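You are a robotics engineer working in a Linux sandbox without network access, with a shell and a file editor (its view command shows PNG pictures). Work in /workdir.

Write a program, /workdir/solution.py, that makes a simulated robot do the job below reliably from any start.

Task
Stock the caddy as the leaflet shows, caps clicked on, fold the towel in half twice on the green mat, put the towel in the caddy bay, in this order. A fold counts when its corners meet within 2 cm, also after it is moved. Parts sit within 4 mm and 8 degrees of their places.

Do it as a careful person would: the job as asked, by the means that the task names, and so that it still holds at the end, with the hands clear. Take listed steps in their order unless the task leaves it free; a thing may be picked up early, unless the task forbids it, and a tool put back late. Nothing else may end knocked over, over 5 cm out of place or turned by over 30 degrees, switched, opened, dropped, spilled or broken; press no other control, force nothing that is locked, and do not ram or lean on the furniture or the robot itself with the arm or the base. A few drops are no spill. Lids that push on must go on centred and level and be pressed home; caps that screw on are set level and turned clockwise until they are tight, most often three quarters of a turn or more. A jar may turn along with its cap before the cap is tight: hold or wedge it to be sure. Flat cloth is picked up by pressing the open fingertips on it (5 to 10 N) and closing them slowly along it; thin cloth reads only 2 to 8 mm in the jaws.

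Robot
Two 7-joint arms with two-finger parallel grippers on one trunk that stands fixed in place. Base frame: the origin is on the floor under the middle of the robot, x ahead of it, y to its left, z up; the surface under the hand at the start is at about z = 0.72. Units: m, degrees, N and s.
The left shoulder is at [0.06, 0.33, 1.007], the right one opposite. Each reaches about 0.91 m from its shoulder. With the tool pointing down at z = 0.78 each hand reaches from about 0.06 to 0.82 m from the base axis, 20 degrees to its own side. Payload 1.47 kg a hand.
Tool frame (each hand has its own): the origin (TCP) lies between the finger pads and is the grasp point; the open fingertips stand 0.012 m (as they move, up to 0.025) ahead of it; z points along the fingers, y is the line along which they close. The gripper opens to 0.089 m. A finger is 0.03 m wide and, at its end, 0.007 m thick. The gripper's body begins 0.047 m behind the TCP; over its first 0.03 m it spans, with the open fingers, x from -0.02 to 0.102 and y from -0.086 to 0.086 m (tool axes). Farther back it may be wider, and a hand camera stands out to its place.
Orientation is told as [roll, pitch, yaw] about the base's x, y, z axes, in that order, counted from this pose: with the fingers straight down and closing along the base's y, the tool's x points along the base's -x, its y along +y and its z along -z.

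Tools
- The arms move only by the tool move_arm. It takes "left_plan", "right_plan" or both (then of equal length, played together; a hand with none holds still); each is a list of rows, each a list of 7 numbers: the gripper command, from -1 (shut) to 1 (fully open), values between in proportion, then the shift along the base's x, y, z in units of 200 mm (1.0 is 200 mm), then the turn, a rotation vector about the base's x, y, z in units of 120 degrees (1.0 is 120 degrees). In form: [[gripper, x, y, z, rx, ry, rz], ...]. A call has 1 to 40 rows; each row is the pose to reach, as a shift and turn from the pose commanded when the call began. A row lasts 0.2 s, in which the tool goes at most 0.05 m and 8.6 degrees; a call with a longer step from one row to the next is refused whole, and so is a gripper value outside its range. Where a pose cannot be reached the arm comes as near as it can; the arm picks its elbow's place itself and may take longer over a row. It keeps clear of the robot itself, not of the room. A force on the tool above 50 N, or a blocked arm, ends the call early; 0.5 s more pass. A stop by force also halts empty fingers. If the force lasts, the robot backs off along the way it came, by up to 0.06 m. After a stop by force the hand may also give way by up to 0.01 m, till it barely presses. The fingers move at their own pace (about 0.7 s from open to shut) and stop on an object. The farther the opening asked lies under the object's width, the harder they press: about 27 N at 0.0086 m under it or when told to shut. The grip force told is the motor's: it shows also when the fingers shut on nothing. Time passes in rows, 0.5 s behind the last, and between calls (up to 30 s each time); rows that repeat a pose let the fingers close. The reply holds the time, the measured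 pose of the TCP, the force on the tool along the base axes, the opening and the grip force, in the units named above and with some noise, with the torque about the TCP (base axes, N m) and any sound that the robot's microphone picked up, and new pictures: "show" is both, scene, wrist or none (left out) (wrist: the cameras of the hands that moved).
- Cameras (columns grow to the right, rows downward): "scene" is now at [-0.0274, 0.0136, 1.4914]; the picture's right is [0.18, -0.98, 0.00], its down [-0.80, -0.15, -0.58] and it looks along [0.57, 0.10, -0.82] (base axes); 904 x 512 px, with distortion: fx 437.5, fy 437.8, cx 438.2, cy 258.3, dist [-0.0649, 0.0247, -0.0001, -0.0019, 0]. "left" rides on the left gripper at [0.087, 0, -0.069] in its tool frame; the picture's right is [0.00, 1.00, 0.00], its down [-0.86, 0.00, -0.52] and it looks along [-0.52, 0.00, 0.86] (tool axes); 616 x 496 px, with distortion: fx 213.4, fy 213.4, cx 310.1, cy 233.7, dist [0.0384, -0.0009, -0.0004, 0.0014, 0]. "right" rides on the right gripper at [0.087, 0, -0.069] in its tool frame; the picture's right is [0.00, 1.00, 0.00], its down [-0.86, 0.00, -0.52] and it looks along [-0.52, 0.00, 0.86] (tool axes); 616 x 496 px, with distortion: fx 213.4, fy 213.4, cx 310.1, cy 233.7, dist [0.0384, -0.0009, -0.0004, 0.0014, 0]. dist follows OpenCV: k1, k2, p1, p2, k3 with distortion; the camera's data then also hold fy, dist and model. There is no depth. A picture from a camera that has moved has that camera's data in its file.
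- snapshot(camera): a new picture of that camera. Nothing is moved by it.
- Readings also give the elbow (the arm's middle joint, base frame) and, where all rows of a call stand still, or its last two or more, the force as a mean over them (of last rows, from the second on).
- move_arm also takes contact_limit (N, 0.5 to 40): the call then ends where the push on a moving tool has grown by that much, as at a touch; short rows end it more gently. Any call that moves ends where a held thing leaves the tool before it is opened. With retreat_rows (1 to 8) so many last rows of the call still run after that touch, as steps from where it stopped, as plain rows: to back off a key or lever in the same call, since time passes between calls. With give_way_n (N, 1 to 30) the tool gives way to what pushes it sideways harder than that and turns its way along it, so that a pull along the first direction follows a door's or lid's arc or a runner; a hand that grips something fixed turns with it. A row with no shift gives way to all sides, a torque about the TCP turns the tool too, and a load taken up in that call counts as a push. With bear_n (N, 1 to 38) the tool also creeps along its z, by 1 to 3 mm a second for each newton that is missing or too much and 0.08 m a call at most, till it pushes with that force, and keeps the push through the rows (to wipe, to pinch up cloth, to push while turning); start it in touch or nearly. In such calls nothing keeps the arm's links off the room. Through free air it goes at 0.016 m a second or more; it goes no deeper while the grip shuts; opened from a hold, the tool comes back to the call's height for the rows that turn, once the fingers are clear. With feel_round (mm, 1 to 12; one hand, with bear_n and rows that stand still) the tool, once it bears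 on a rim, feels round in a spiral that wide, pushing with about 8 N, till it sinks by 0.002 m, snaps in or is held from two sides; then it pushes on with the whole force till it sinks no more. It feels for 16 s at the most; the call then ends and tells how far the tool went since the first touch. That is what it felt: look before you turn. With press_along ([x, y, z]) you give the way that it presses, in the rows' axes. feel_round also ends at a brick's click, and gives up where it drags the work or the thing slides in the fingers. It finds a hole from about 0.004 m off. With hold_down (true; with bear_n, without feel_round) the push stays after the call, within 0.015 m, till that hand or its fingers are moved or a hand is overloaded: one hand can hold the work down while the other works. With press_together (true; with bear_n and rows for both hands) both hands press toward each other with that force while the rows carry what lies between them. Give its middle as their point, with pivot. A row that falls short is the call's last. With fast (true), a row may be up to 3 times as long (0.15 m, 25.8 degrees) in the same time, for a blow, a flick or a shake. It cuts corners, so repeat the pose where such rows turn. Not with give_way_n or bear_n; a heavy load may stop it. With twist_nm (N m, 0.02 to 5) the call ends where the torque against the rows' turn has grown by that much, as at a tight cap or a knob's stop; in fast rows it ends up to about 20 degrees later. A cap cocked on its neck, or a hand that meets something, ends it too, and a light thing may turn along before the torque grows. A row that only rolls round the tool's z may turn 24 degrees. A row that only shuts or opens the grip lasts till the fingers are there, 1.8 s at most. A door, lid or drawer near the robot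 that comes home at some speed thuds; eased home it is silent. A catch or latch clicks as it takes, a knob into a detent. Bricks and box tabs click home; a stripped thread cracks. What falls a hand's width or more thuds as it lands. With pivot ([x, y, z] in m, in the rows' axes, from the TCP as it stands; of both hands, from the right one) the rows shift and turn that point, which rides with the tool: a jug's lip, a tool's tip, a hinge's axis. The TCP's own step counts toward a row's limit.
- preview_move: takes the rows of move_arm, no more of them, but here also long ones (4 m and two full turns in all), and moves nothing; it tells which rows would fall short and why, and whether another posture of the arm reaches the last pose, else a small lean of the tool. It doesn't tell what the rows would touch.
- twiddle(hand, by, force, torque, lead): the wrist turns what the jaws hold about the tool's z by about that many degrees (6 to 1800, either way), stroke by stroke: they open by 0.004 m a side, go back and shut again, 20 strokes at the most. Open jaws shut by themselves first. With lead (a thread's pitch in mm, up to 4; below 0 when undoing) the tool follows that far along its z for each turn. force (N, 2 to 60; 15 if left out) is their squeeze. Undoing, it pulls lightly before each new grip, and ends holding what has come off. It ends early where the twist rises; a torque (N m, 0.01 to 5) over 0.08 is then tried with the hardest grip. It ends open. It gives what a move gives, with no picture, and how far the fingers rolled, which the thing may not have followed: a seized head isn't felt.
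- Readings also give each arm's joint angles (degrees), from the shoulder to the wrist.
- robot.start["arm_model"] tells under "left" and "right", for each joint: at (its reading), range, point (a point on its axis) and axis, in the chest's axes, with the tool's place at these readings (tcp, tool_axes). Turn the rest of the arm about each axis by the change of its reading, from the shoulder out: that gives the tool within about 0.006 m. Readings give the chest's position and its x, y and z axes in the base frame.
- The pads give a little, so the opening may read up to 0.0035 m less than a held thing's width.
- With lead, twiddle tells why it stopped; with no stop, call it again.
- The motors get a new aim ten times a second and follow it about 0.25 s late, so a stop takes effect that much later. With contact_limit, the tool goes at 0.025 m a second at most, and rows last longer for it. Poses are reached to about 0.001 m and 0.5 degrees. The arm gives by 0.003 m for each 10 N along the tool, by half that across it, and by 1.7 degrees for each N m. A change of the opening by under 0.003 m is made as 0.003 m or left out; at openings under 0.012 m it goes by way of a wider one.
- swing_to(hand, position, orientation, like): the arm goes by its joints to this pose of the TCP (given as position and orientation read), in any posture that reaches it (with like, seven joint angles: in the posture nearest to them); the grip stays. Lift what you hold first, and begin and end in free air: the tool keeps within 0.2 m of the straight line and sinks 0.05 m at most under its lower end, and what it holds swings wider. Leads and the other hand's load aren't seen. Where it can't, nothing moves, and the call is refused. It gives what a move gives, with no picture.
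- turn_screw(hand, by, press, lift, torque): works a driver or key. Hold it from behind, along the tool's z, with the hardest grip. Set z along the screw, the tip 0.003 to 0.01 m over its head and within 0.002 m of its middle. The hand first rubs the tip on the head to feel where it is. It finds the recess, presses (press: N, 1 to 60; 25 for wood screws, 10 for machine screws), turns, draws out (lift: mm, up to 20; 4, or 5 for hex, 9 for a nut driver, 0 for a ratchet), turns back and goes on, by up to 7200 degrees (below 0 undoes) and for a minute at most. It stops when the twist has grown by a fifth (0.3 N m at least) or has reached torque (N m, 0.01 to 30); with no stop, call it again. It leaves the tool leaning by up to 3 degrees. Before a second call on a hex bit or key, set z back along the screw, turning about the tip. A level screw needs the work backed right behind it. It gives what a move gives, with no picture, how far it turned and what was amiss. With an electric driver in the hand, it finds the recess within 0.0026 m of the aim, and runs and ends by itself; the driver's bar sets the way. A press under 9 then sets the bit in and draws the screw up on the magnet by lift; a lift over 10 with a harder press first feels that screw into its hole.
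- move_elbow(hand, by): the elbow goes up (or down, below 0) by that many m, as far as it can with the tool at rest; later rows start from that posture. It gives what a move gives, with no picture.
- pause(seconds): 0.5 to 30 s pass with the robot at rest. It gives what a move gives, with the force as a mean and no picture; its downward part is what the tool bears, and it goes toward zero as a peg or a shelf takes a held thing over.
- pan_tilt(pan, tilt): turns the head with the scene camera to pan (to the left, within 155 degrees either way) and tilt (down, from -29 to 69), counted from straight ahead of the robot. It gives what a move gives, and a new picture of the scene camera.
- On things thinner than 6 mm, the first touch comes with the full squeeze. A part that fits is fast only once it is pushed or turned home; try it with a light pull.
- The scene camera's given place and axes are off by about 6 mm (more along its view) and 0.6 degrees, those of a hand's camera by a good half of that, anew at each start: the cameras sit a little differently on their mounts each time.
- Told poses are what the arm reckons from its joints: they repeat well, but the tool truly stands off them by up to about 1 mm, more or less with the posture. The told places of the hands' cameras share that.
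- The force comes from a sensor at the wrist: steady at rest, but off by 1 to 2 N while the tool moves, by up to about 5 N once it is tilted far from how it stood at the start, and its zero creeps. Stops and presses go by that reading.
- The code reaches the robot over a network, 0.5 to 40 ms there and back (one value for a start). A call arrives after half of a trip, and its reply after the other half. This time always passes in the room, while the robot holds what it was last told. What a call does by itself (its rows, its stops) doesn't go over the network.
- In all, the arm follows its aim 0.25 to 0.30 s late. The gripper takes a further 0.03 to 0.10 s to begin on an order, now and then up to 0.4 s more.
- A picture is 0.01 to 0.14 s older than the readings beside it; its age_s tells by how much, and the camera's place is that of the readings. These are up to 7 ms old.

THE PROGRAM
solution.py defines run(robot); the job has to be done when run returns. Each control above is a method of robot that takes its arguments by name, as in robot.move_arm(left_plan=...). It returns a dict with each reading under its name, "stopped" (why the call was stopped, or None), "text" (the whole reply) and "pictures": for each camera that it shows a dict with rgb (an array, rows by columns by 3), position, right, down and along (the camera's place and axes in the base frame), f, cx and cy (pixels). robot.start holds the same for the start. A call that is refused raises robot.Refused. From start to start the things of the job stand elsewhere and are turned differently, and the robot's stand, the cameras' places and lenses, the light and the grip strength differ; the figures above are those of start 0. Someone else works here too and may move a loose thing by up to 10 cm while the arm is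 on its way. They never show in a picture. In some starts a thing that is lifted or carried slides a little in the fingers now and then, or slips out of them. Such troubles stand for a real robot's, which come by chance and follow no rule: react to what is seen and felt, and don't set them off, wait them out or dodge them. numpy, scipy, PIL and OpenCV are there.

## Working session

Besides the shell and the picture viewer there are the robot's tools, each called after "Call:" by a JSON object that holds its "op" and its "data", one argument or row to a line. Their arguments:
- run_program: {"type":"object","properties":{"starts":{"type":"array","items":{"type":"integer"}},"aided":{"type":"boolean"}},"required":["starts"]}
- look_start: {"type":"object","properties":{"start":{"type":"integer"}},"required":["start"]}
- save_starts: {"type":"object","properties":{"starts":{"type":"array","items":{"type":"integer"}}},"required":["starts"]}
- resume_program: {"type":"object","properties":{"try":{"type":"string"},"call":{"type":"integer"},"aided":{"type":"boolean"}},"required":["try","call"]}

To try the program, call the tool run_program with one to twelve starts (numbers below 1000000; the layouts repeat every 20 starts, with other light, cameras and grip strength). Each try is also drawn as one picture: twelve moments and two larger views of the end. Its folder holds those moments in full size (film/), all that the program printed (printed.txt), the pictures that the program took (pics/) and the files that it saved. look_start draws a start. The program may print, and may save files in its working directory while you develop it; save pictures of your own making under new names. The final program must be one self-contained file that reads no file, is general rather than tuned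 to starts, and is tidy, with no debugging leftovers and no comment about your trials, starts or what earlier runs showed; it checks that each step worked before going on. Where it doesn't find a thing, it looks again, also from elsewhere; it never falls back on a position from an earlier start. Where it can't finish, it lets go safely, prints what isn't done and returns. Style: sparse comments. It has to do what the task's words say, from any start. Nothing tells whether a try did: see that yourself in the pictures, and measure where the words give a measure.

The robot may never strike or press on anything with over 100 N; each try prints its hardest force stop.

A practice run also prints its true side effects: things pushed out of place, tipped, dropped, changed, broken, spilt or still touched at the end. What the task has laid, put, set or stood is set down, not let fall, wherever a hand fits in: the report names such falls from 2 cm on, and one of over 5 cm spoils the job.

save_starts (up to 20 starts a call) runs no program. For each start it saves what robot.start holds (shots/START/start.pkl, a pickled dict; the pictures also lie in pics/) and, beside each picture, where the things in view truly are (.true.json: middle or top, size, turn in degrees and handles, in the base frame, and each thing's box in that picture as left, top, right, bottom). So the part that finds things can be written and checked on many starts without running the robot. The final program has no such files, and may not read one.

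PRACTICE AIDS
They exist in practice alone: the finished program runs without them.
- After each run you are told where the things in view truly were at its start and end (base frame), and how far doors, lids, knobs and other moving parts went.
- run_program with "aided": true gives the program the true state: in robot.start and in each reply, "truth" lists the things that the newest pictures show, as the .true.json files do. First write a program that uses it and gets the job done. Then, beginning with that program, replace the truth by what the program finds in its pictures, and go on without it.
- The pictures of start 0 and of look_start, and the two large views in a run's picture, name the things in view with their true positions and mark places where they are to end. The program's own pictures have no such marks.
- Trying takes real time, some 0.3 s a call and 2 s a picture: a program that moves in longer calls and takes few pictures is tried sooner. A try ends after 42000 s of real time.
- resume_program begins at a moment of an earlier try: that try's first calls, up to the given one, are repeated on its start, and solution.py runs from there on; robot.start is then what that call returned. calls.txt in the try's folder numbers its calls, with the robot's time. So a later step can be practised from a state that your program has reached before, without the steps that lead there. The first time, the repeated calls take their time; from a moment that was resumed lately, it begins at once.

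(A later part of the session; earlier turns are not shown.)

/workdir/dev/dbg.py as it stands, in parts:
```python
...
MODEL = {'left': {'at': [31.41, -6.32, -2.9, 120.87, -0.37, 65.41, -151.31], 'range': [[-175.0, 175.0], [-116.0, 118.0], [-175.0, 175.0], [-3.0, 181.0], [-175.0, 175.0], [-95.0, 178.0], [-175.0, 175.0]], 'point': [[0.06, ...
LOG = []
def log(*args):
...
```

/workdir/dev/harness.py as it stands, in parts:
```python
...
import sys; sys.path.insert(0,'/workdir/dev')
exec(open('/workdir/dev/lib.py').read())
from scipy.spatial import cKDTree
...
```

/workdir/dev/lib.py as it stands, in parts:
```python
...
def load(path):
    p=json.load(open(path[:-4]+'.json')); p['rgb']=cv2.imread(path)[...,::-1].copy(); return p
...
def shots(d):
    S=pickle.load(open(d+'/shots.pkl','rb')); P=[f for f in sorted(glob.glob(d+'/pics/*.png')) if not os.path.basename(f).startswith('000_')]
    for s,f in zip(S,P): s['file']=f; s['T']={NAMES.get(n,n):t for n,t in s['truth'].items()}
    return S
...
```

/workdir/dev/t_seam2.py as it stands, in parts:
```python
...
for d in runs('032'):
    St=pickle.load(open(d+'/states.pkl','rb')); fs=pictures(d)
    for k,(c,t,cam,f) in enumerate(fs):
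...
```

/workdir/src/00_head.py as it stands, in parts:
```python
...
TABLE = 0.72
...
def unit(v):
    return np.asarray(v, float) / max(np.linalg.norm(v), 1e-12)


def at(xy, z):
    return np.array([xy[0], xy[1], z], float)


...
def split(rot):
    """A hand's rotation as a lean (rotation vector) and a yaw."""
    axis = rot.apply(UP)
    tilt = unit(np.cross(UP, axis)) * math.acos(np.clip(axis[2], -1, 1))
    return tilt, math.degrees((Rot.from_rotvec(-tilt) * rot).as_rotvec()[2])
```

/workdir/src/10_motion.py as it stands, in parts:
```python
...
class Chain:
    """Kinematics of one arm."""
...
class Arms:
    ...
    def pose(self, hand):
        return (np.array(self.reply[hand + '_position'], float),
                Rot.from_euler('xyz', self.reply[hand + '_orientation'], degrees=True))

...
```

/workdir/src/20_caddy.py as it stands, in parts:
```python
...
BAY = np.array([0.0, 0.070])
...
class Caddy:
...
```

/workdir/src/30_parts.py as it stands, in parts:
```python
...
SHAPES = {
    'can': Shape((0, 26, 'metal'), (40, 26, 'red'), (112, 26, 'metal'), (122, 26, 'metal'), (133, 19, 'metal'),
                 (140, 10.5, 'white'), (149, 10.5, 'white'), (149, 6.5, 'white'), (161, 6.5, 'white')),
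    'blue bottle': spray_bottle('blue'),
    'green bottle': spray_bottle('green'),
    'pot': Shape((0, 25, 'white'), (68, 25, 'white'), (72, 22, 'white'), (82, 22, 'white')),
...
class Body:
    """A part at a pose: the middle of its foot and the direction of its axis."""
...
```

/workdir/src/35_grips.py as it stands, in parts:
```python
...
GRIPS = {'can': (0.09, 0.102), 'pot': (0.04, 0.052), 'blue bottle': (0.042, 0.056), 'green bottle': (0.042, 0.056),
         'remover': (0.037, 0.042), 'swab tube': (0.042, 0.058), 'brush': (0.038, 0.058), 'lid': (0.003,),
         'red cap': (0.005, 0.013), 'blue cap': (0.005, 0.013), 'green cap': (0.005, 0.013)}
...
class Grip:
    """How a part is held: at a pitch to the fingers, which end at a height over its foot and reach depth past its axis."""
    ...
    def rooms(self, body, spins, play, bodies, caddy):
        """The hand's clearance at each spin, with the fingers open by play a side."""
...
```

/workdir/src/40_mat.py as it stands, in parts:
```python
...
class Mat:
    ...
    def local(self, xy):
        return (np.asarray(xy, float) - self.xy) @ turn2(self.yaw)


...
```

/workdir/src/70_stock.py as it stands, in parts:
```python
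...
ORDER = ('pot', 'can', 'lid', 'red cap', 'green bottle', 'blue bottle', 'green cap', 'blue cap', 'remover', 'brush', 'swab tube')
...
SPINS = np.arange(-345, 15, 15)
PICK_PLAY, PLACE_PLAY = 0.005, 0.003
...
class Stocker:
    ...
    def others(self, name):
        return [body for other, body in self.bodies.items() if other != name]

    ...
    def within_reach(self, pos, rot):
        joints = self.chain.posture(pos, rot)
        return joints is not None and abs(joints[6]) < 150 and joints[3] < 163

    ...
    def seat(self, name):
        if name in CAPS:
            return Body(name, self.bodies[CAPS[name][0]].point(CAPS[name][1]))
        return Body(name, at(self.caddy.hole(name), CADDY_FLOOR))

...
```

```bash
cd /workdir && ls -la --time-style=full-iso runs/032_start120/log.txt runs/031*/log.txt runs/033_start145/log.txt runs/033_start155/log.txt; for d in runs/032_* runs/033_*; do echo $d $(stat -c %y $d/log.txt | cut -c6-19) $(tail -1 $d/calls.txt | cut -c1-60); done; cat dev/lib.py
```

```text
-rw-r--r-- 1 agent agent  2062 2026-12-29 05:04:37.514307773 +0000 runs/031_start2/log.txt
-rw-r--r-- 1 agent agent 16610 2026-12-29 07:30:49.255620835 +0000 runs/032_start120/log.txt
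-rw-r--r-- 1 agent agent  4691 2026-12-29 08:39:49.202424064 +0000 runs/033_start145/log.txt
-rw-r--r-- 1 agent agent  8435 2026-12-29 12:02:05.855286788 +0000 runs/033_start155/log.txt
runs/032_start120 12-29 07:30:49 614 1149.9 s snapshot
runs/032_start121 12-29 06:59:56 565 1109.1 s snapshot
runs/032_start122 12-29 07:48:08 645 1206.4 s snapshot
runs/032_start124 12-29 07:48:31 625 1171.0 s snapshot
runs/032_start126 12-29 06:52:51 561 968.8 s snapshot
runs/032_start130 12-29 07:39:59 667 1251.9 s snapshot
runs/032_start133 12-29 07:39:01 632 1125.1 s snapshot
runs/032_start134 12-29 06:50:44 476 847.8 s snapshot
runs/032_start135 12-29 07:18:12 447 839.4 s snapshot
runs/032_start137 12-29 07:49:11 646 1204.1 s snapshot
runs/033_start140 12-29 11:36:38 441 845.2 s snapshot
runs/033_start141 12-29 10:03:05 345 616.7 s snapshot
runs/033_start142 12-29 10:29:11 357 671.0 s snapshot
runs/033_start143 12-29 10:46:23 392 718.0 s snapshot
runs/033_start144 12-29 10:22:51 369 648.4 s snapshot
runs/033_start145 12-29 08:39:49 155 273.7 s snapshot
runs/033_start146 12-29 11:24:56 422 813.9 s snapshot
runs/033_start147 12-29 10:15:31 339 644.3 s snapshot
runs/033_start148 12-29 09:34:09 279 514.4 s snapshot
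runs/033_start150 12-29 09:57:01 352 612.5 s snapshot
runs/033_start151 12-29 11:50:28 472 861.8 s snapshot
runs/033_start155 12-29 12:02:05 477 921.0 s snapshot
import glob,pickle,json,sys,os,time,re
for _f in sorted(glob.glob('/workdir/src/[0-8]*.py')): exec(compile(open(_f).read(),_f,'exec'))
def save(n,im): cv2.imwrite('/workdir/tmp/'+n+'.png',np.ascontiguousarray(im[...,::-1]) if im.ndim==3 else im)
def tile(ims,cols):
    H=max(i.shape[0] for i in ims);W=max(i.shape[1] for i in ims)
    ims=[cv2.copyMakeBorder(i,0,H-i.shape[0],0,W-i.shape[1],0) for i in ims]
    while len(ims)%cols: ims.append(ims[0]*0)
    return np.vstack([np.hstack(ims[k:k+cols]) for k in range(0,len(ims),cols)])
def load(path):
    p=json.load(open(path[:-4]+'.json')); p['rgb']=cv2.imread(path)[...,::-1].copy(); return p
def runs(prefix): return sorted(glob.glob(f'/workdir/runs/{prefix}_start*'),key=lambda d:int(d.split('start')[-1]))
NAMES={'air duster can':'can','wipes pot':'pot','blue spray bottle':'blue bottle','green spray bottle':'green bottle','swab tube':'swab tube','keyboard brush':'brush','label remover bottle':'remover','blue spray cap':'blue cap','green spray cap':'green cap','red spray cap':'red cap','teal pot lid':'lid'}
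def shots(d):
    S=pickle.load(open(d+'/shots.pkl','rb')); P=[f for f in sorted(glob.glob(d+'/pics/*.png')) if not os.path.basename(f).startswith('000_')]
    for s,f in zip(S,P): s['file']=f; s['T']={NAMES.get(n,n):t for n,t in s['truth'].items()}
    return S
def view_of(s): return View(load(s['file']),s['fix'],s['gap'])
def pictures(d):
    """(call, time, camera, file) of each snapshot of a run"""
    calls=[l.split() for l in open(d+'/calls.txt') if l[0].isdigit()]
    fs=sorted((f for f in glob.glob(d+'/pics/*.png') if not os.path.basename(f).startswith('000_')),key=lambda f:int(os.path.basename(f).split('_')[0]))
    snaps=[c for c in calls if c[3]=='snapshot'][-len(fs):]
    return [(int(c[0]),float(c[1]),f.split('_')[-1][:-4],f) for c,f in zip(snaps,fs)]
```

```bash
cd /workdir && for s in 121 135 130 134; do echo "=== $s"; sed '/^STOCKED/q' runs/032_start$s/log.txt | grep -vE "^  caddy|foot over|pushed|^caddy" | awk '/MISSED|!!|MOVED|found|inspected|guess|FAILED|STOCKED|Error/ {if (p) print p; p=""; print; next} {p=$0}' | cut -c1-190 | head -32; done
```

```text
=== 121
 found can [-0.0 2.7 0.5 tilt 0] [0. 0. 1.] 0.89
plan can pitch 30 foot [-0.054  0.     0.104] -165 -165 [ 0.758 -0.218  0.725] [0. 0. 1.]
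  ## MOVED pot [0.755, -0.288, 0.822] -> [0.755, -0.288, 0.766] tilt 0 yaw 5.0 5.0 between 48.5 58.9
  seen [0.6 -0.1 0.5 tilt 0] 0.44 0.91 59.8
   !! 67.4 ['heard: thud', 'stopped in row 7 (right hand): the held thing left the tool; the commanded pose is now the measured one'] [[-5, 9, 36, 120, -29, 27, 38]]
MISSED the can slipped out
 found can [0.6 3.5 -1.6 tilt 90] [0.2 1.  0. ] 1.27
 inspected can [0.2 2.8 -0.7 tilt 90] [ 0.18  0.98 -0.04] 1.29
  seen [1.2 6.8 -0.7 tilt 90] 0.44 0.83 103.7
 inspected can [-2.1 0.5 -0.8 tilt 90] [-1.   -0.01 -0.06] 1.34
  seen [-2.1 -0.0 -0.8 tilt 90] 0.39 0.06 134.0
MISSED the can is not where it was
 found can [-286.8 -240.9 49.5 tilt 90] [0. 0. 1.] 0.46
 guess can [19.2 -5.6 -11.8 tilt 90] 1.5
 inspected can [-1.1 0.4 -0.8 tilt 90] [-1.   -0.   -0.04] 1.34
  seen [2.9 -0.1 -0.8 tilt 90] 0.45 0.05 182.4
MISSED the can is not where it was
 found can [-285.4 -239.9 49.5 tilt 90] [0. 0. 1.] 0.47
 guess can [15.1 -5.1 -8.1 tilt 90] 1.5
 inspected can [-0.9 0.5 -1.7 tilt 90] [-1.   -0.01 -0.04] 1.31
  seen [4.1 -0.0 -1.7 tilt 90] 0.43 0.06 229.1
MISSED the can is not where it was
 found can [-285.8 -238.3 49.5 tilt 90] [0. 0. 1.] 0.46
 guess can [8.0 -4.7 -1.3 tilt 90] 1.47
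 inspected can [-1.6 0.2 -1.8 tilt 90] [-1.   -0.01 -0.02] 1.31
  seen [2.9 0.7 -1.8 tilt 90] 0.46 0.06 277.0
MISSED the can is not where it was
 found can [-285.8 -238.3 49.5 tilt 90] [0. 0. 1.] 0.47
 guess can [14.5 -4.9 -7.6 tilt 90] 1.5
 inspected can [-1.4 0.3 -0.5 tilt 90] [-1.   -0.01 -0.02] 1.32
  seen [2.6 0.3 -0.5 tilt 90] 0.47 0.07 325.6
MISSED the can is not where it was
=== 135
 found pot [-128.6 269.8 -20.4 tilt 0] [-0.1  1.  -0.1] 0.8
                ~~~~~~~^~~~~~~~~~~~~~~~~~~~~~~~~~~~~~~~~~
TypeError: can't multiply sequence by non-int of type 'numpy.bool'
STOCKED 32.2
=== 130
 found can [-0.4 1.4 0.5 tilt 0] [0. 0. 1.] 0.91
plan can pitch 30 foot [-0.054  0.     0.104] -165 -165 [ 0.829 -0.171  0.725] [0. 0. 1.]
  ## MOVED pot [0.83, -0.241, 0.822] -> [0.831, -0.241, 0.766] tilt 0 yaw -11.0 -11.0 between 51.2 63.5
plan lid pitch 30 foot [-0.01   0.     0.029] -60 -135 [ 0.831 -0.241  0.796] [0. 0. 1.]
  ## MOVED can [0.829, -0.171, 0.862] -> [0.829, -0.172, 0.806] tilt 0 yaw -1.0 -1.0 between 73.2 86.1
plan red cap pitch 30 foot [-0.015  0.     0.04 ] -195 -195 [ 0.829 -0.171  0.865] [0. 0. 1.]
   !! 113.1 ['right hand out of reach, approached as far as the arm can: row 2 (row 2: the arm is stretched; short by 0.033 m and 0.0 degrees)'] [[1, 70, 9, 24, 5, 71, -43]]
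MISSED the hand did not get there
   !! 113.9 ['right hand out of reach, approached as far as the arm can: row 1 (row 1: the arm is stretched; short by 0.019 m and 0.0 degrees)'] [[1, 69, 9, 24, 5, 72, -43]]
  ## MOVED lid [0.829, -0.241, 0.84] -> [0.829, -0.241, 0.804] tilt 0 yaw 163.0 163.0 between 95.0 116.7
 found swab tube [-0.8 0.2 0.0 tilt 0] [0. 0. 1.] 0.91
plan green bottle pitch 15 foot [-0.015  0.     0.068] -180 -180 [ 0.759 -0.243  0.725] [0. 0. 1.]
  ## MOVED red cap [0.828, -0.171, 0.924] -> [0.829, -0.171, 0.878] tilt 0 yaw -71.0 -71.0 between 135.6 154.5
plan blue bottle pitch 15 foot [-0.015  0.     0.068] -225 -225 [ 0.757 -0.173  0.725] [0. 0. 1.]
  ## MOVED green bottle [0.758, -0.243, 0.833] -> [0.758, -0.243, 0.777] tilt 0 yaw -45.0 -45.0 between 164.0 174.1
plan green cap pitch 15 foot [-0.007  0.     0.041] -165 -165 [ 0.759 -0.243  0.808] [0. 0. 1.]
  ## MOVED blue bottle [0.757, -0.174, 0.834] -> [0.756, -0.173, 0.777] tilt 0 yaw -2.0 -2.0 between 183.3 194.4
plan blue cap pitch 15 foot [-0.007  0.     0.041] -165 -165 [ 0.757 -0.173  0.808] [0. 0. 1.]
   !! 217.3 ['right hand out of reach, approached as far as the arm can: row 2 (row 2: the arm is stretched; short by 0.018 m and 0.0 degrees)'] [[5, 65, 9, 24, -8, 92, -6]]
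MISSED the hand did not get there
   !! 218.6 ['right hand out of reach, approached as far as the arm can: row 1 (row 1: the arm is stretched; short by 0.032 m and 0.0 degrees)'] [[5, 64, 9, 24, -8, 92, -6]]
  ## MOVED green cap [0.757, -0.244, 0.867] -> [0.759, -0.243, 0.821] tilt 0 yaw -139.0 -138.0 between 201.7 220.9
plan remover pitch 0 foot [0.    0.    0.062] -165 -165 [ 0.689 -0.255  0.725] [0. 0. 1.]
  ## MOVED blue cap [0.755, -0.173, 0.867] -> [0.757, -0.173, 0.821] tilt 0 yaw 153.0 152.0 between 237.0 255.6
  seen [0.8 0.0 0.5 tilt 0] 0.53 0.78 256.4
   !! 263.2 ['heard: thud', 'stopped in row 10 (right hand): the held thing left the tool; the commanded pose is now the measured one'] [[6, 27, 8, 89, -4, 64, 0]]
MISSED the remover slipped out
 found remover [0.1 -0.0 -2.8 tilt 90] [-0.1  1.  -0. ] 1.33
 found swab tube [-1.0 0.2 0.0 tilt 0] [0. 0. 1.] 0.88
 inspected remover [0.2 -0.5 -3.0 tilt 90] [-0.11  0.99  0.05] 1.32
  seen [0.7 0.5 -3.0 tilt 90] 0.57 0.84 293.7
 inspected remover [0.5 -0.0 -1.8 tilt 90] [-1. -0.  0.] 1.27
=== 134
 found can [-0.0 3.1 0.5 tilt 0] [0. 0. 1.] 0.93
 found blue cap [1.2 -1.1 0.5 tilt 0] [0. 0. 1.] 0.86
plan can pitch 30 foot [-0.054  0.     0.104] -165 -165 [ 0.777 -0.37   0.725] [0. 0. 1.]
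  ## MOVED pot [0.779, -0.44, 0.821] -> [0.78, -0.439, 0.766] tilt 0 yaw -12.0 -12.0 between 49.3 59.1
plan lid pitch 15 foot [-0.005  0.     0.029] -135 -135 [ 0.781 -0.44   0.796] [0. 0. 1.]
  ## MOVED can [0.776, -0.37, 0.86] -> [0.778, -0.369, 0.806] tilt 0 yaw -18.0 -18.0 between 69.3 79.4
  seen [2.0 0.3 0.5 tilt 0] 0.49 0.79 80.2
   !! 93.5 ['right hand out of reach, approached as far as the arm can: row 3 (row 3: the arm is stretched; short by 0.004 m and 1.0 degrees)'] [[-15, 66, 21, 22, -10, 86, -53]]
MISSED the hand did not get there
   !! 94.2 ['right hand out of reach, approached as far as the arm can: row 1 (row 1: the arm is stretched; short by 0.017 m and 0.0 degrees)'] [[-15, 65, 21, 23, -10, 86, -52]]
 found lid None None 0.0
 found blue cap [1.4 -1.1 0.5 tilt 0] [0. 0. 1.] 0.88
 guess lid [40.8 -35.1 -54.4 tilt 0] 1.48
 inspected lid [-15.0 16.7 -40.5 tilt 0] [0. 0. 1.] 0.29
 guess lid [9.2 -34.7 -40.5 tilt 0] 0.26
 guess lid None 0.0
FAILED the lid was not found
STOCKED 125.7
```

```bash
cd /workdir && grep -B3 -A4 "slipped out" runs/032_*/log.txt runs/016_*/log.txt 2>/dev/null | grep -vE "towel|pinch|scoop|STEP|quad|true |caddy \[|foot over" | sed 's/runs\///; s/\/log.txt//' | cut -c1-200 | head -60; for d in runs/032_*; do echo $d $(grep -E "^STOCKED" $d/log.txt) $(sed '/^STOCKED/q' $d/log.txt | grep -E "FAILED|MISSED" | sort | uniq -c | tr '\n' ';'); done
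```

```text
032_start120-  tail 0.368 73
032_start120-END 1149.9
--
032_start121-  seen [0.6 -0.1 0.5 tilt 0] 0.43 0.88 58.9
032_start121-  seen [0.6 -0.1 0.5 tilt 0] 0.44 0.91 59.8
032_start121-   !! 67.4 ['heard: thud', 'stopped in row 7 (right hand): the held thing left the tool; the commanded pose is now the measured one'] [[-5, 9, 36, 120, -29, 27, 38]]
032_start121:MISSED the can slipped out
032_start121- found can [0.6 3.5 -1.6 tilt 90] [0.2 1.  0. ] 1.27
032_start121- inspected can [0.2 2.8 -0.7 tilt 90] [ 0.18  0.98 -0.04] 1.29
032_start121-plan can pitch -90 foot [0.072 0.    0.013] -270 -195 [ 0.771 -0.076  0.751] [-1.  0.  0.]
032_start121-  seen [1.2 6.8 -0.7 tilt 90] 0.44 0.82 102.8
--
032_start130-  seen [0.8 0.2 0.5 tilt 0] 0.53 0.78 255.6
032_start130-  seen [0.8 0.0 0.5 tilt 0] 0.53 0.78 256.4
032_start130-   !! 263.2 ['heard: thud', 'stopped in row 10 (right hand): the held thing left the tool; the commanded pose is now the measured one'] [[6, 27, 8, 89, -4, 64, 0]]
032_start130:MISSED the remover slipped out
032_start130- found remover [0.1 -0.0 -2.8 tilt 90] [-0.1  1.  -0. ] 1.33
032_start130- found swab tube [-1.0 0.2 0.0 tilt 0] [0. 0. 1.] 0.88
032_start130- inspected remover [0.2 -0.5 -3.0 tilt 90] [-0.11  0.99  0.05] 1.32
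032_start130-plan remover pitch -70 foot [0.032 0.    0.034] -270 -180 [ 0.79  -0.034  0.739] [-1.  0.  0.]
--
032_start130-  seen [1.0 0.1 -0.8 tilt 90] 0.57 0.23 360.2
032_start130-  seen [1.5 0.1 -0.8 tilt 90] 0.59 0.6 361.0
032_start130-   !! 369.3 ['heard: thud', 'stopped in row 22 (right hand): the held thing left the tool; the commanded pose is now the measured one'] [[-17, 45, 46, 103, 1, -6, -53]]
032_start130:MISSED the remover slipped out
032_start130- found remover [-311.6 -209.2 18.5 tilt 90] [0. 0. 1.] 0.67
032_start130- found swab tube [-1.2 0.4 0.0 tilt 0] [0. 0. 1.] 0.97
032_start130- guess remover [0.3 0.5 -0.7 tilt 90] 1.32
032_start130- inspected remover [0.9 0.7 -1.2 tilt 90] [-0.37 -0.93 -0.03] 1.27
--
032_start137-  seen [0.1 0.7 0.0 tilt 0] 0.61 0.84 253.9
032_start137-  seen [0.3 0.5 0.0 tilt 0] 0.61 0.83 254.8
032_start137-   !! 260.6 ['heard: thud', 'stopped in row 8 (right hand): the held thing left the tool; the commanded pose is now the measured one'] [[-11, 11, 2, 108, -1, 61, -68]]
032_start137:MISSED the brush slipped out
032_start137- found brush [-0.1 -1.2 -1.4 tilt 89] [ 0.2  1.  -0.1] 1.42
032_start137- inspected brush [-0.2 -1.1 -2.7 tilt 89] [ 0.27  0.96 -0.05] 1.41
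032_start137-FAILED there is no room to take the brush
032_start137-STOCKED 279.9
--
032_start137-   !! 590.2 ['stopped in row 4 (left hand): the held thing left the tool; the commanded pose is now the measured one'] [[-12, 7, 35, 139, -28, 23, 50], [53, 18, -24, 120, 11, 44, -33]]
032_start137-   edge 0.162 [170, 104] area 0.27
runs/032_start120 STOCKED 293.3 1 MISSED the green cap is not where it was;
runs/032_start121 STOCKED 383.7 1 FAILED the can could not be put in its place; 6 MISSED the can is not where it was; 1 MISSED the can slipped out;
runs/032_start122 STOCKED 298.9 1 MISSED the lid is not where it was;
runs/032_start124 STOCKED 296.5
runs/032_start126 STOCKED 277.9
runs/032_start130 STOCKED 403.1 1 FAILED there is no room to take the remover; 2 MISSED the hand did not get there; 1 MISSED the remover is not where it was; 2 MISSED the remover slipped out;
runs/032_start133 STOCKED 264.4
runs/032_start134 STOCKED 125.7 1 FAILED the lid was not found; 1 MISSED the hand did not get there;
runs/032_start135 STOCKED 32.2
runs/032_start137 STOCKED 279.9 1 FAILED there is no room to take the brush; 1 MISSED the blue cap is not where it was; 1 MISSED the brush slipped out;
```

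```bash
cd /workdir/dev && cat t_plan.py; cat > t_room.py <<'E'
exec(open('/workdir/dev/lib.py').read())
exec(open('/workdir/dev/dbg.py').read().split('LOG = []')[0])
def log(*a): pass
def mk(caddy):
    s=Stocker.__new__(Stocker); s.chain=Chain(MODEL['right'],np.array([0,0,1.007])); s.caddy=caddy; s.bodies={}; s.placed=set(); return s
for run,name,axis in (('032_start137','brush',(.27,.96,0)),('032_start130','remover',(-.37,-.93,0))):
    d='/workdir/runs/'+run; St=pickle.load(open(d+'/states.pkl','rb')); S=[s for s in shots(d) if s['t']<St[0]['t']-25]
    T={}
    for s in S: T.update(s['T'])
    s=mk(Caddy(*St[0]['caddy']))
    for n in ORDER[:ORDER.index(name)]: s.bodies[n]=s.seat(n)
    for n in ORDER[ORDER.index(name)+1:]: s.bodies[n]=Body(n,at(T[n]['centre'],TABLE)); print(n,T[n]['centre'])
    c=np.array(T[name]['centre']); b=Body(name,c-unit(axis)*SHAPES[name].height/2,axis); s.bodies[name]=b
    print(run,c,'caddy',St[0]['caddy'],'local',s.caddy.local(c[:2])-BAY)
    for pitch in (45,58,-30,-38,90,70,-70,-90):
        for depth in (.01,.003):
            g=Grip(name,pitch,GRIPS[name][0],depth); r=g.rooms(b,SPINS,PICK_PLAY,s.others(name),s.caddy)
            print(' ',pitch,depth,[(int(SPINS[k]),round(r[k]*1000,1),int(s.within_reach(*g.pose(b,SPINS[k]))),int(s.within_reach(*g.pose(b,SPINS[k],.07)))) for k in np.flatnonzero(r)])
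E
python3 t_room.py
```

```text
from lib import *
import lib
class R: pass
rng=np.random.default_rng(1)
for k in range(int(sys.argv[1]),int(sys.argv[2])):
    r=R(); r.start=pickle.load(open(f'/workdir/shots/{k}/start.pkl','rb'))
    T={}
    for f in glob.glob(f'/workdir/shots/{k}/pics/*.true.json'): T.update({t['name']:t for t in json.load(open(f))['things']})
    a=Arms(r); s=Stocker(a,Hands(a)); c=T['cleaning caddy']; s.caddy=Caddy(*c['centre'][:2],c['yaw']+90)
    s.bodies={NAMES[n]:Body(NAMES[n],at(t['centre'],TABLE)) for n,t in T.items() if n in NAMES}
    line=f'{k}: '; t0=time.time(); lib.log=lambda *a:None
    for n in ORDER:
        if n in s.bodies:
            p=s.plan(s.bodies[n],s.seat(n)); line+=f'{p[0].pitch}' if p else f'**{n}**'
            # the same part lying at a random free place
            for _ in range(200):
                ax=at(toward(rng.uniform(0,360)),0); b=Body(n,at(s.bodies[n].foot[:2]+rng.normal(size=2)*0.08,TABLE+SHAPES[n].radius)-ax*SHAPES[n].height/2,ax)
                if b.middle[0]>s.caddy.xy[0]-0.33 and room_for(np.array([b.point(h)+0.01*UP for h in np.linspace(0,b.shape.height,8)]),s.others(n),s.caddy)>b.shape.radius: break
            steps='('
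            if n in CAPS and rng.random()<0.4: b=Body(n,at(b.middle,TABLE+b.shape.height),-UP); steps+='i'
            for it in range(3):
                try: g=s.route(b)[0]
                except Failed: g=None
                steps+='X' if g is None else 'u' if g.upright else 'l'
                if g is None: break
                if g.upright:
                    if not s.plan(g,s.seat(n)): steps+='!'
                    break
                b=g
            line+=steps+') '
        s.bodies[n]=s.seat(n)
    print(line,round(time.time()-t0))
swab tube [0.332, -0.275, 0.759]
032_start137 [ 0.372 -0.256  0.733] caddy [np.float64(0.6454538550657662), np.float64(-0.3077003222453061), 1.2174502748225853] local [-0.27229365 -0.0125013 ]
  45 0.01 [(-120, np.float64(-49.3), 1, 1), (-105, np.float64(-23.1), 1, 1)]
  45 0.003 [(-120, np.float64(-25.4), 1, 1), (-105, np.float64(1.7), 1, 1)]
  58 0.01 [(-120, np.float64(-42.9), 1, 1), (-105, np.float64(-16.4), 1, 1)]
  58 0.003 [(-120, np.float64(-14.2), 1, 1), (-105, np.float64(13.2), 1, 1)]
  -30 0.01 [(-300, np.float64(-51.4), 0, 0), (-285, np.float64(-25.2), 0, 0)]
  -30 0.003 [(-300, np.float64(-34.4), 0, 0), (-285, np.float64(-7.7), 0, 0)]
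  -38 0.01 [(-300, np.float64(-51.0), 0, 0), (-285, np.float64(-24.8), 0, 0)]
  -38 0.003 [(-300, np.float64(-30.1), 0, 0), (-285, np.float64(-3.2), 0, 0)]
  90 0.01 [(-120, np.float64(-11.4), 1, 0)]
  90 0.003 []
  70 0.01 [(-120, np.float64(-33.5), 1, 1), (-105, np.float64(-6.7), 1, 1)]
  70 0.003 [(-120, np.float64(-1.6), 1, 1)]
  -70 0.01 [(-300, np.float64(-33.5), 0, 0), (-285, np.float64(-6.7), 1, 1)]
  -70 0.003 [(-300, np.float64(-1.6), 0, 0)]
  -90 0.01 [(-300, np.float64(-11.4), 0, 0)]
  -90 0.003 []
brush [0.481, -0.299, 0.76]
swab tube [0.438, -0.042, 0.759]
032_start130 [ 0.789 -0.093  0.739] caddy [np.float64(0.7546128264518275), np.float64(-0.10398915267628017), 1.64880822649089] local [ 0.03468913 -0.06000482]
  45 0.01 [(-300, np.float64(-8.9), 1, 1), (-285, np.float64(-5.6), 1, 1)]
  45 0.003 []
  58 0.01 [(-300, np.float64(-2.3), 1, 1)]
  58 0.003 []
  -30 0.01 [(-120, np.float64(-11.2), 1, 1), (-105, np.float64(-7.9), 1, 1)]
  -30 0.003 []
  -38 0.01 [(-120, np.float64(-10.7), 1, 1), (-105, np.float64(-7.4), 1, 1)]
  -38 0.003 []
  90 0.01 []
  90 0.003 []
  70 0.01 []
  70 0.003 []
  -70 0.01 []
  -70 0.003 []
  -90 0.01 [(-120, np.float64(3.8), 0, 0), (-105, np.float64(8.4), 0, 0)]
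  -90 0.003 [(-120, np.float64(3.8), 0, 0), (-105, np.float64(16.5), 0, 0)]
```

```bash
cd /workdir && grep -h "## MOVED" runs/0*/log.txt | awk '{print $3,$4}' | sed 's/\[.*//' | sort | uniq -c | sort -rn | head -20; grep -h "## MOVED" runs/03[23]*/log.txt | grep -E "caddy|mat|leaflet" | head; echo; grep -h "^  caddy" runs/032_*/log.txt | awk '{print}' | sed -n '1,14p'; python3 - <<'E'
import glob,re,numpy as np
R=[]
for f in glob.glob('/workdir/runs/032_*/log.txt'):
    for l in open(f):
        m=re.match(r'  caddy \[ *(\S+) +(\S+) *\] (\S+) (\S+) (.*)',l)
        if m: R.append([float(x) for x in m.groups()[:4]]+[min(eval(m[5].replace('np.float32','').replace('np.float64','')) or [9])])
R=np.array(R); print(len(R)); print(np.percentile(np.abs(R),[0,5,25,50,75,95,100],axis=0).round(2)); print(np.sort(R[:,4])[:12])
E
ls runs/017*; cat dev/e11.py
```

```text
     14 lid 
     11 pot 
      9 remover 
      9 green cap
      9 can 
      9 blue cap
      8 blue bottle
      7 red cap
      7 green bottle
      5 brush 
      2 swab tube

  caddy [ 0.3 -0. ] 0.0 0.23 []
  caddy [-2.8  0.4] 1.0 0.26 []
  caddy [-0.7 -0.6] -0.2 0.11 [np.float32(0.4), np.float32(0.1)]
  caddy [ 0.3 -1.7] -0.2 0.14 [np.float32(0.8), np.float32(0.1), np.float32(0.7)]
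  caddy [0.1 0.2] -0.1 0.41 [np.float32(0.6), np.float32(0.9), np.float32(0.1)]
  caddy [-0.2 -0.2] 0.0 0.61 [np.float32(0.0), np.float32(-0.0), np.float32(0.0), np.float32(0.4)]
  caddy [-0.5  0.2] -0.1 0.6 [np.float32(0.7), np.float32(0.7), np.float32(0.9), np.float32(0.1), np.float32(0.7), np.float32(0.8)]
  caddy [-0.8 -0. ] 0.4 0.56 [np.float32(0.7), np.float32(0.8), np.float32(0.7), np.float32(0.3), np.float32(0.7), np.float32(0.8)]
  caddy [0.5 0.5] -0.1 0.81 [np.float32(0.6), np.float32(0.4), np.float32(0.5), np.float32(0.1), np.float32(0.5), np.float32(0.5)]
  caddy [-0.3  0.7] 0.4 0.72 [np.float32(0.6), np.float32(0.6), np.float32(0.8), np.float32(0.0), np.float32(0.7), np.float32(0.6), np.float32(0.7), np.float32(0.2)]
  caddy [0.2 0.2] -0.0 0.56 [np.float32(0.2), np.float32(0.7), np.float32(0.6), np.float32(0.6), np.float32(0.1), np.float32(0.8), np.float32(0.1), np.float32(0.8), np.float32(0.8)]
  caddy [0.4 0.1] 0.0 0.25 []
  caddy [0.4 0.1] -0.1 0.23 []
  caddy [-3.   1.3] 1.4 0.14 [np.float32(0.3)]
76
[[0.000e+00 0.000e+00 0.000e+00 1.000e-02 0.000e+00]
 [1.000e-01 8.000e-02 0.000e+00 5.000e-02 0.000e+00]
 [3.000e-01 2.000e-01 1.000e-01 1.400e-01 1.000e-01]
 [5.500e-01 6.000e-01 2.500e-01 2.400e-01 1.000e-01]
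 [2.220e+00 1.230e+00 6.800e-01 5.600e-01 5.000e-01]
 [1.302e+01 1.050e+01 6.700e+00 8.100e-01 9.000e+00]
 [1.850e+01 3.010e+01 1.900e+01 8.500e-01 9.000e+00]]
[-0.1  0.   0.   0.  -0.   0.  -0.   0.  -0.   0.   0.   0. ]
calls.txt
film
film.png
log.txt
pics
printed.txt
shots.pkl
solution.py

# drops parts on purpose to practise the recovery
_carry = Stocker.carry
DROPS = {}
def _dropping(self, grip, goal, spin, rise):
    if grip.name in DROPS:
        share = DROPS.pop(grip.name)
        way = self.carry_way(grip, self.arms.aim[HAND], grip.pose(goal, spin, rise))
        k = max(2, int(len(way) * share))
        self.go(way[:k] + [(p, r, grip.width + 0.012) for p, r, g in way[k:k + 3]]); self.arms.move(HAND, gap=0.005)
        log('DROPPED', grip.name, self.arms.aim[HAND][0].round(3)); TRUE['held'] = None
        raise Missed('dropped')
    return _carry(self, grip, goal, spin, rise)
Stocker.carry = _dropping
def run(robot):
    a = Arms(robot); H = Hands(a)
    rng = np.random.default_rng(int(abs(robot.start['left_position'][0] * 1e4 + robot.start['right_position'][1] * 1e6)))
    DROPS.update({n: rng.uniform(0.15, 0.7) for n in [*rng.choice(list(CAPS), 2, replace=False), *rng.choice(list(HOLES), 2, replace=False)]})
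    log(DROPS)
    H.park('left')
    try:
        Stocker(a, H).stock()
    except Failed as e:
        print('FAILED', e)
    H.park('right'); a.look('scene')
```

```bash
cd /workdir && cut -c1-260 runs/031_start2/log.txt; cut -c1-260 runs/030_start2/log.txt | tail -12; tail -22 runs/033_start145/log.txt | cut -c1-330
```

```text
combed mean [0.508 0.41  0.728] rel [[3, -4, -4], [-7, 8, -5], [3, 1, 12], [0, -3, -5]] max xy 16 3d 21 open 0.27 top 0.743 o 0.0405 0.0396
pat l t230.5 z0.7503 F[-6.8, -0.6, 17.6] o0.0 g17.2 
pat mean [0.508 0.411 0.723] rel [[4, -5, 0], [-7, 9, 0], [5, 1, 3], [0, -5, -1]] max xy 18 3d 18 open 0.27 top 0.741 o 0.0 0.0
patted mean [0.508 0.411 0.726] rel [[4, -5, -3], [-7, 8, -3], [3, 1, 8], [0, -5, -3]] max xy 17 3d 17 open 0.27 top 0.741 o 0.0 0.0
{'left': array([0.58809668, 0.29083151]), 'right': array([0.4173586 , 0.20561204])}
touch l t238.2 z0.751 F[-1.0, -0.8, 4.5] o0.0605 g0.5 
touch r t238.2 z0.7527 F[-1.6, -2.0, 4.9] o0.0605 g1.6 
   towel [[0.511, 0.407, 0.724], [0.501, 0.419, 0.723], [0.513, 0.412, 0.735], [0.508, 0.406, 0.723]] open 0.23 top 0.751 sides [0.003 0.016 0.018 0.014]
up l t247.7 z0.7746 F[-0.1, 0.1, -0.2] o0.0108 g24.3 
up r t247.7 z0.7763 F[-0.3, -0.1, 0.4] o0.0077 g5.3 
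   towel [[0.51, 0.406, 0.724], [0.499, 0.418, 0.723], [0.513, 0.409, 0.735], [0.508, 0.406, 0.723]] open 0.22 top 0.775 sides [0.002 0.016 0.021 0.013]
held mean [0.507 0.41  0.726] rel [[3, -4, -2], [-8, 8, -3], [6, -1, 9], [1, -4, -3]] max xy 17 3d 21 open 0.22 top 0.775 o 0.0108 0.0077
hang mean [ 0.753 -0.025  0.789] rel [[8, 0, 3], [-4, -6, -13], [-11, 9, 11], [8, -3, -1]] max xy 22 3d 29 open 0.07 top 0.924 o 0.0068 0.0073
laid mean [ 0.691 -0.028  0.728] rel [[6, 2, 1], [15, -12, -1], [-38, 10, -2], [16, -2, 0]] max xy 57 3d 57 open 0.19 top 0.776 o 0.0068 0.0068
open mean [ 0.692 -0.028  0.727] rel [[7, 3, 2], [15, -12, -1], [-39, 11, -1], [16, -1, 0]] max xy 59 3d 59 open 0.2 top 0.769 o 0.0297 0.0297
combed mean [ 0.691 -0.028  0.728] rel [[7, 2, 2], [15, -12, 0], [-38, 11, -2], [16, -2, 0]] max xy 58 3d 58 open 0.25 top 0.748 o 0.0297 0.0297
free mean [ 0.691 -0.028  0.728] rel [[7, 3, 2], [15, -12, 0], [-38, 11, -2], [16, -1, 0]] max xy 58 3d 58 open 0.25 top 0.75 o 0.0297 0.0297
parked mean [ 0.691 -0.028  0.728] rel [[7, 3, 2], [15, -12, 0], [-38, 11, -2], [16, -1, 0]] max xy 58 3d 58 open 0.25 top 0.75 o 0.0297 0.0297
   towel [[0.52, 0.384, 0.725], [0.519, 0.385, 0.724], [0.526, 0.384, 0.747], [0.512, 0.388, 0.722]] open 0.23 top 0.747 sides [0.009 0.002 0.024 0.029]
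up l t240.7 z0.7772 F[0.9, 0.3, 0.6] o0.004 g23.3 
up r t240.7 z0.7726 F[-0.6, -0.6, 0.2] o0.0044 g23.9 
   towel [[0.523, 0.382, 0.746], [0.522, 0.382, 0.748], [0.525, 0.385, 0.769], [0.502, 0.399, 0.728]] open 0.22 top 0.769 sides [0.032 0.002 0.021 0.049]
held mean [0.518 0.387 0.748] rel [[5, -5, -2], [4, -5, 0], [7, -2, 21], [-16, 12, -20]] max xy 27 3d 49 open 0.22 top 0.769 o 0.004 0.0044
   towel [[0.731, -0.025, 0.874], [0.737, -0.023, 0.879], [0.735, -0.016, 0.9], [0.716, -0.153, 0.727]] open 0.1 top 0.903 sides [0.195 0.008 0.022 0.221]
   towel [[0.73, -0.024, 0.874], [0.737, -0.023, 0.879], [0.735, -0.016, 0.9], [0.716, -0.153, 0.727]] open 0.1 top 0.903 sides [0.196 0.009 0.022 0.221]
laid mean [ 0.653 -0.051  0.744] rel [[-21, 27, -6], [-16, 27, 1], [-15, 33, 22], [51, -86, -18]] max xy 136 3d 142 open 0.2 top 0.766 o 0.004 0.004
open mean [ 0.644 -0.051  0.731] rel [[-9, 28, -5], [-29, 26, -5], [-21, 31, 16], [60, -86, -5]] max xy 144 3d 144 open 0.24 top 0.759 o 0.0297 0.0297
combed mean [ 0.62  -0.049  0.729] rel [[-10, 26, -3], [-35, 27, -3], [-26, 33, 10], [73, -87, -3]] max xy 157 3d 157 open 0.26 top 0.746 o 0.0297 0.0297
free mean [ 0.614 -0.052  0.73 ] rel [[-12, 26, -4], [-36, 26, -4], [-29, 31, 10], [79, -83, -4]] max xy 158 3d 158 open 0.27 top 0.747 o 0.0297 0.0297
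parked mean [ 0.614 -0.052  0.73 ] rel [[-12, 26, -4], [-36, 26, -4], [-29, 31, 10], [79, -83, -4]] max xy 158 3d 158 open 0.27 top 0.747 o 0.0297 0.0297
   quad [[0.783, 0.331], [0.447, 0.437], [0.381, 0.165], [0.694, 0.05]] sides [0.352 0.28  0.334 0.294] skew 0.023 gaps [0.011 0.016 0.012 0.006] filled 0.982
   pinch 205.8 {'left': 0.0025, 'right': 0.002}
   span 0.248 [0.0025, 0.0015]
   towel [[0.733, 0.193, 0.759], [0.573, 0.433, 0.772], [0.58, 0.435, 0.771], [0.749, 0.205, 0.758]] open 0.07 top 0.942 sides [0.02  0.289 0.007 0.286]
STEP 223.2 folds 1 smoothed 0
   true [[0.704, 0.175, 0.725], [0.542, 0.421, 0.723], [0.54, 0.42, 0.725], [0.707, 0.176, 0.728]] open 0.51 top 0.737 DIST [3, 4, 295, 295, 295, 296]
   quad [[0.396, 0.32], [0.568, 0.08], [0.705, 0.178], [0.537, 0.419]] sides [0.296 0.169 0.294 0.172] skew 0.001 gaps [0.007 0.008 0.001 0.007] filled 1.013
   !! 233.4 ['the right wrist leant on something, up to 51 N', 'hardest press of base, trunk or arm so far: 49 N', 'stopped in row 2 (right hand): the arm was blocked (hand on something outside); the commanded pose is now the measured one'] [[16, 49, -1, 78, -3, 57, 53], [56, 46, -25, 113, -30, -28, 45]]
MISSED 233.4 a hand did not get there
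STEP 240.4 folds 1 smoothed 0
   true [[0.704, 0.175, 0.725], [0.542, 0.421, 0.723], [0.54, 0.42, 0.725], [0.707, 0.176, 0.728]] open 0.51 top 0.737 DIST [3, 4, 295, 295, 295, 296]
   quad [[0.395, 0.321], [0.568, 0.079], [0.705, 0.178], [0.537, 0.418]] sides [0.297 0.169 0.293 0.173] skew 0.001 gaps [0.008 0.007 0.001 0.007] filled 1.013
   !! 249.2 ['the right wrist leant on something, up to 50 N', 'hardest press of base, trunk or arm so far: 49 N', 'stopped in row 2 (right hand): the arm was blocked (hand on something outside); the commanded pose is now the measured one'] [[16, 49, -1, 78, -3, 57, 53], [53, 45, -22, 113, -29, -28, 42]]
MISSED 249.2 a hand did not get there
STEP 257.2 folds 1 smoothed 0
   true [[0.704, 0.175, 0.725], [0.542, 0.421, 0.723], [0.54, 0.42, 0.725], [0.707, 0.176, 0.728]] open 0.51 top 0.737 DIST [3, 4, 295, 295, 295, 296]
   quad [[0.396, 0.32], [0.568, 0.08], [0.705, 0.178], [0.537, 0.418]] sides [0.296 0.169 0.293 0.172] skew 0.000 gaps [0.007 0.007 0.001 0.005] filled 1.016
   !! 266.8 ['the right wrist leant on something, up to 75 N', 'hardest press of base, trunk or arm so far: 74 N', 'stopped in row 2 (right hand): the arm was blocked (hand on something outside); the commanded pose is now the measured one'] [[16, 50, -2, 78, -2, 57, 52], [55, 43, -24, 114, -28, -28, 42]]
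MISSED 266.8 a hand did not get there
FAILED the towel could not be folded and laid in the bay
END 273.7
   true [[0.704, 0.175, 0.725], [0.542, 0.421, 0.723], [0.54, 0.42, 0.725], [0.707, 0.176, 0.728]] open 0.51 top 0.737 DIST [3, 4, 295, 295, 295, 296]
```

```bash
cd /workdir/dev && cat harness.py; ls ../runs/031_start2/pics ../runs/031_start2/film
```

```text
# kinematic clearances of the towel steps in all layouts: harness.py [NAME=value ...] [layouts]
import sys; sys.path.insert(0,'/workdir/dev')
exec(open('/workdir/dev/lib.py').read())
from scipy.spatial import cKDTree
for n in 'log corners spread_of folded brief'.split(): globals()[n]=lambda *a,**k: None
nearest=lambda p:''
import time
args=[a for a in sys.argv[1:] if '=' not in a]
for a in sys.argv[1:]:
    if '=' in a: exec(a)
L=pickle.load(open('/workdir/tmp/layouts.pkl','rb'))
S=pickle.load(open('/workdir/shots/0/start.pkl','rb'))
class Robot:
    class Refused(Exception): pass
    def __init__(s): s.start=S; s.r=dict(S,stopped=None); s.rows=[]; s.taut=None
    def state(s): return {h:(np.array(s.r[h+'_position']),Rot.from_euler('xyz',s.r[h+'_orientation'],degrees=True),s.r[h+'_opening']) for h in HANDS}
    def snapshot(s,camera): return {'pictures':{camera:S['pictures'][camera]}}
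    def swing_to(s,hand,position,orientation,like=None):
        s.r=dict(s.r,text=''); s.r[hand+'_position']=position; s.r[hand+'_orientation']=orientation; s.rows.append(s.state()); s.r['time_s']+=3; return s.r
    def move_arm(s,**kw):
        s0=s.state(); n=max(len(kw.get(h+'_plan',[])) for h in HANDS); s.r=dict(s.r,text='',stopped=None); s.r['time_s']+=0.5+0.2*n
        for h in HANDS:
            if h+'_plan' in kw:
                P=np.array(kw[h+'_plan']); assert 1<=len(P)<=40 and np.abs(P[:,0]).max()<=1
                Q=np.vstack([np.zeros(7),P]); assert np.linalg.norm(np.diff(Q[:,1:4],axis=0),axis=1).max()<=0.25001
                R=Rot.from_rotvec(np.radians(Q[:,4:]*120)); assert np.degrees((R[1:]*R[:-1].inv()).magnitude()).max()<=8.6
        for i in range(n):
            for h in HANDS:
                if h+'_plan' in kw:
                    p=np.array(kw[h+'_plan'][i])
                    s.r[h+'_position']=(s0[h][0]+p[1:4]*0.2).tolist()
                    s.r[h+'_orientation']=(Rot.from_rotvec(np.radians(p[4:]*120))*s0[h][1]).as_euler('xyz',degrees=True).tolist()
                    s.r[h+'_opening']=max(0.003,(p[0]+1)/2*0.089)
            if i%2==0 or i==n-1: s.rows.append(s.state())
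            if 'contact_limit' in kw and 'left_plan' in kw and 'right_plan' in kw and s.taut:
                st=s.state(); tips=[st[h][0]-st[h][1].apply(UP)*TIP for h in HANDS]
                if np.linalg.norm(tips[0]-tips[1])>s.taut[0]: s.taut.pop(0); s.r['stopped']='x'; break
        return s.r
def rect(c,size,yaw):
    g=level_grid((0,0),np.array(size)/2,0.002,0)[...,:2].reshape(-1,2)
    return Outline(np.array(c)+g@turn2(yaw).T,0.002,np.array([0,0,.77]))
def wedge(tip,nose):
    return rect(tip+0.05*2**.5*toward(nose),(.1,.1),nose+45)
WHERE={}
def judge(A,rows,bodies,caddy):
    WHERE.clear()
    worst=dict(hand=1,arm=1,part=1,caddy=1,j7=0,j4=180,ik=0,j6=0,tiltl=0,tiltr=0)
    for st in rows:
        sk,cl={},{}
        for h,(pos,rot,gap) in st.items():
            j=A.chain[h].posture(pos,rot,0,bent=10)
            cl[h]=pos+np.vstack(hand_points(gap))@tool_axes(rot).T
            worst['tilt'+h[0]]=max(worst['tilt'+h[0]],math.degrees(np.linalg.norm(split(rot)[0])))
            if j is None: worst['ik']+=1; WHERE['ik']=h[0]+str(((pos-at(m.xy,MAT))*100).round().astype(int).tolist()); continue
            p=A.chain[h].forward(np.radians(j))[2]; pts=[p[0],p[3],p[4],p[6],pos+rot.apply(UP)*0.12]
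            sk[h]=np.vstack([np.linspace(a,b,10) for a,b in zip(pts,pts[1:])])
            worst['j7']=max(worst['j7'],abs(j[6])); worst['j4']=min(worst['j4'],j[3]); worst['j6']=max(worst['j6'],abs(j[5]-40))
            full=cl[h]; tip=pos-rot.apply(UP)*TIP-at(m.xy,MAT); tag=h[0]+str((tip*100).round().astype(int).tolist()).replace(' ','')
            v=min(*(body_distance(full,b).min() for b in bodies),*(body_distance(sk[h][:31],b).min()-0.06 for b in bodies))
            if v<worst['part']: worst['part']=v; WHERE['part']=tag
            uv=caddy.local(full[:,:2]); outside=np.linalg.norm(np.maximum(np.abs(uv)-CADDY_HALF,0),axis=-1); inside=np.clip((BAY_HALF-np.abs(uv-BAY)).min(-1),0,1)
            v=np.hypot(outside+inside,np.maximum(full[:,2]-CADDY_TOP,0)).min()
            if v<worst['caddy']: worst['caddy']=v; WHERE['caddy']=tag
        worst['hand']=min(worst['hand'],cKDTree(cl['left']).query(cl['right'])[0].min())
        if len(sk)==2: worst['arm']=min(worst['arm'],cKDTree(sk['left']).query(sk['right'])[0].min())
    return worst
def show(k,name,w,t):
    print(f"{k:2d} {name:7s} t{t:3.0f}",' '.join(f"{n} {v*1000:4.0f}" for n,v in w.items() if n in('hand','arm','part','caddy')),' '.join(f"{n} {v:3.0f}" for n,v in w.items() if n not in('hand','arm','part','caddy')),*(f'{n}@{v}' for n,v in WHERE.items() if n=='ik' or w[n]<0.03))
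STEPS=globals().get('STEPS','open,openl,smooth,once,twice,carry').split(',')
for k in [int(a) for a in args] or (0,2,6,9,10,14,17):
    r=Robot(); A=Arms(r); H=Hands(A); caddy=Caddy(*L[k]['caddy'])
    s=Stocker.__new__(Stocker); s.caddy,s.bodies=caddy,{}
    for n in ORDER: s.bodies[n]=s.seat(n)
    bodies=list(s.bodies.values())
    T=Towel(A,H,caddy,bodies); m=T.mat=Mat(*L[k]['mat'],0,.46,.40); T.unmoved=lambda o:None
    for h in HANDS: H.park(h)
    def towel_in(view,centre,half,cell,z=0):
        if cell==0.001: return wedge(centre,LAST)
        return QUEUE.pop(0)()
    _s=Towel.scoop
    def scoop(hand,tip,skew=0):
        globals()['LAST']=tip[1]; _s(T,hand,tip,skew)
    T.scoop=scoop
    def apex():
        c=(H.tip('right')[:2]+H.tip('left')[:2])/2+.21*toward(DIAGONAL+90)
        return Outline(np.vstack([wedge(c+s*.04*toward(DIAGONAL),DIAGONAL-90-5*s).points for s in (-1,1)]),.002,np.array([0,0,.77]))
    tail=lambda:wedge(m.world([.11,.167])-.36*toward(48),48)
    def whole(hand):
        sc=[0.05*(hand=='left'),0.05*(hand=='right')]
        globals()['seam']=lambda *a: sc.pop(0)
        T.opposite_corners(rect(m.world([-.03,0.03]),(.2,.2),30)); T.short_edge(); T.lay_out()
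    FLAT=m.world([-.165,.045])+.15*toward(SPREAD)
    def smooth():
        tips=T.free_edge(rect(FLAT,(.36,.3),SPREAD))
        for hand in HANDS[::-1]: T.scoop(hand,tips[hand])
        T.lay_out()
    sc=m.world(globals().get('STRIP',[-0.06,-0.005]))
    for name,taut,queue,f in (('open',[.43,.25],[tail]*3+[apex],lambda:whole('right')),('openl',[.43,.25],[tail]*3+[apex],lambda:whole('left')),
        ('smooth',[.25],[],smooth),
        ('once',[.26],[],lambda:T.fold_once(rect(FLAT,(.36,.3),SPREAD).quad(SPREAD,0))),
        ('twice',[],[],lambda:T.fold_twice(rect(sc,(.3,.18),CREASE).quad(CREASE,0))),
        ('carry',[],[],lambda:T.carry(rect(sc+.075*toward(CREASE),(.15,.18),CREASE).quad(CREASE,0)))):
        if name not in STEPS: continue
        r.rows=[]; r.taut=taut; QUEUE=queue; t0=r.r['time_s']
        try: f(); T.withdraw()
        except Missed as e: print('MISSED',e); T.holding=set(); T.withdraw()
        show(k,name,judge(A,r.rows,bodies,caddy),r.r['time_s']-t0)
../runs/031_start2/film:
00_216s.png
01_231s.png
02_231s.png
03_247s.png
04_247s.png
05_254s.png
06_254s.png
07_268s.png
08_268s.png
09_270s.png
10_270s.png
11_270s.png

../runs/031_start2/pics:
158_right.json
158_right.png
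163_right.json
163_right.png
165_right.json
165_right.png
167_right.json
167_right.png
171_right.json
171_right.png
175_right.json
175_right.png
176_right.json
176_right.png
178_scene.json
178_scene.png
180_right.json
180_right.png
182_right.json
182_right.png
184_right.json
184_right.png
186_right.json
186_right.png
190_scene.json
190_scene.png
```

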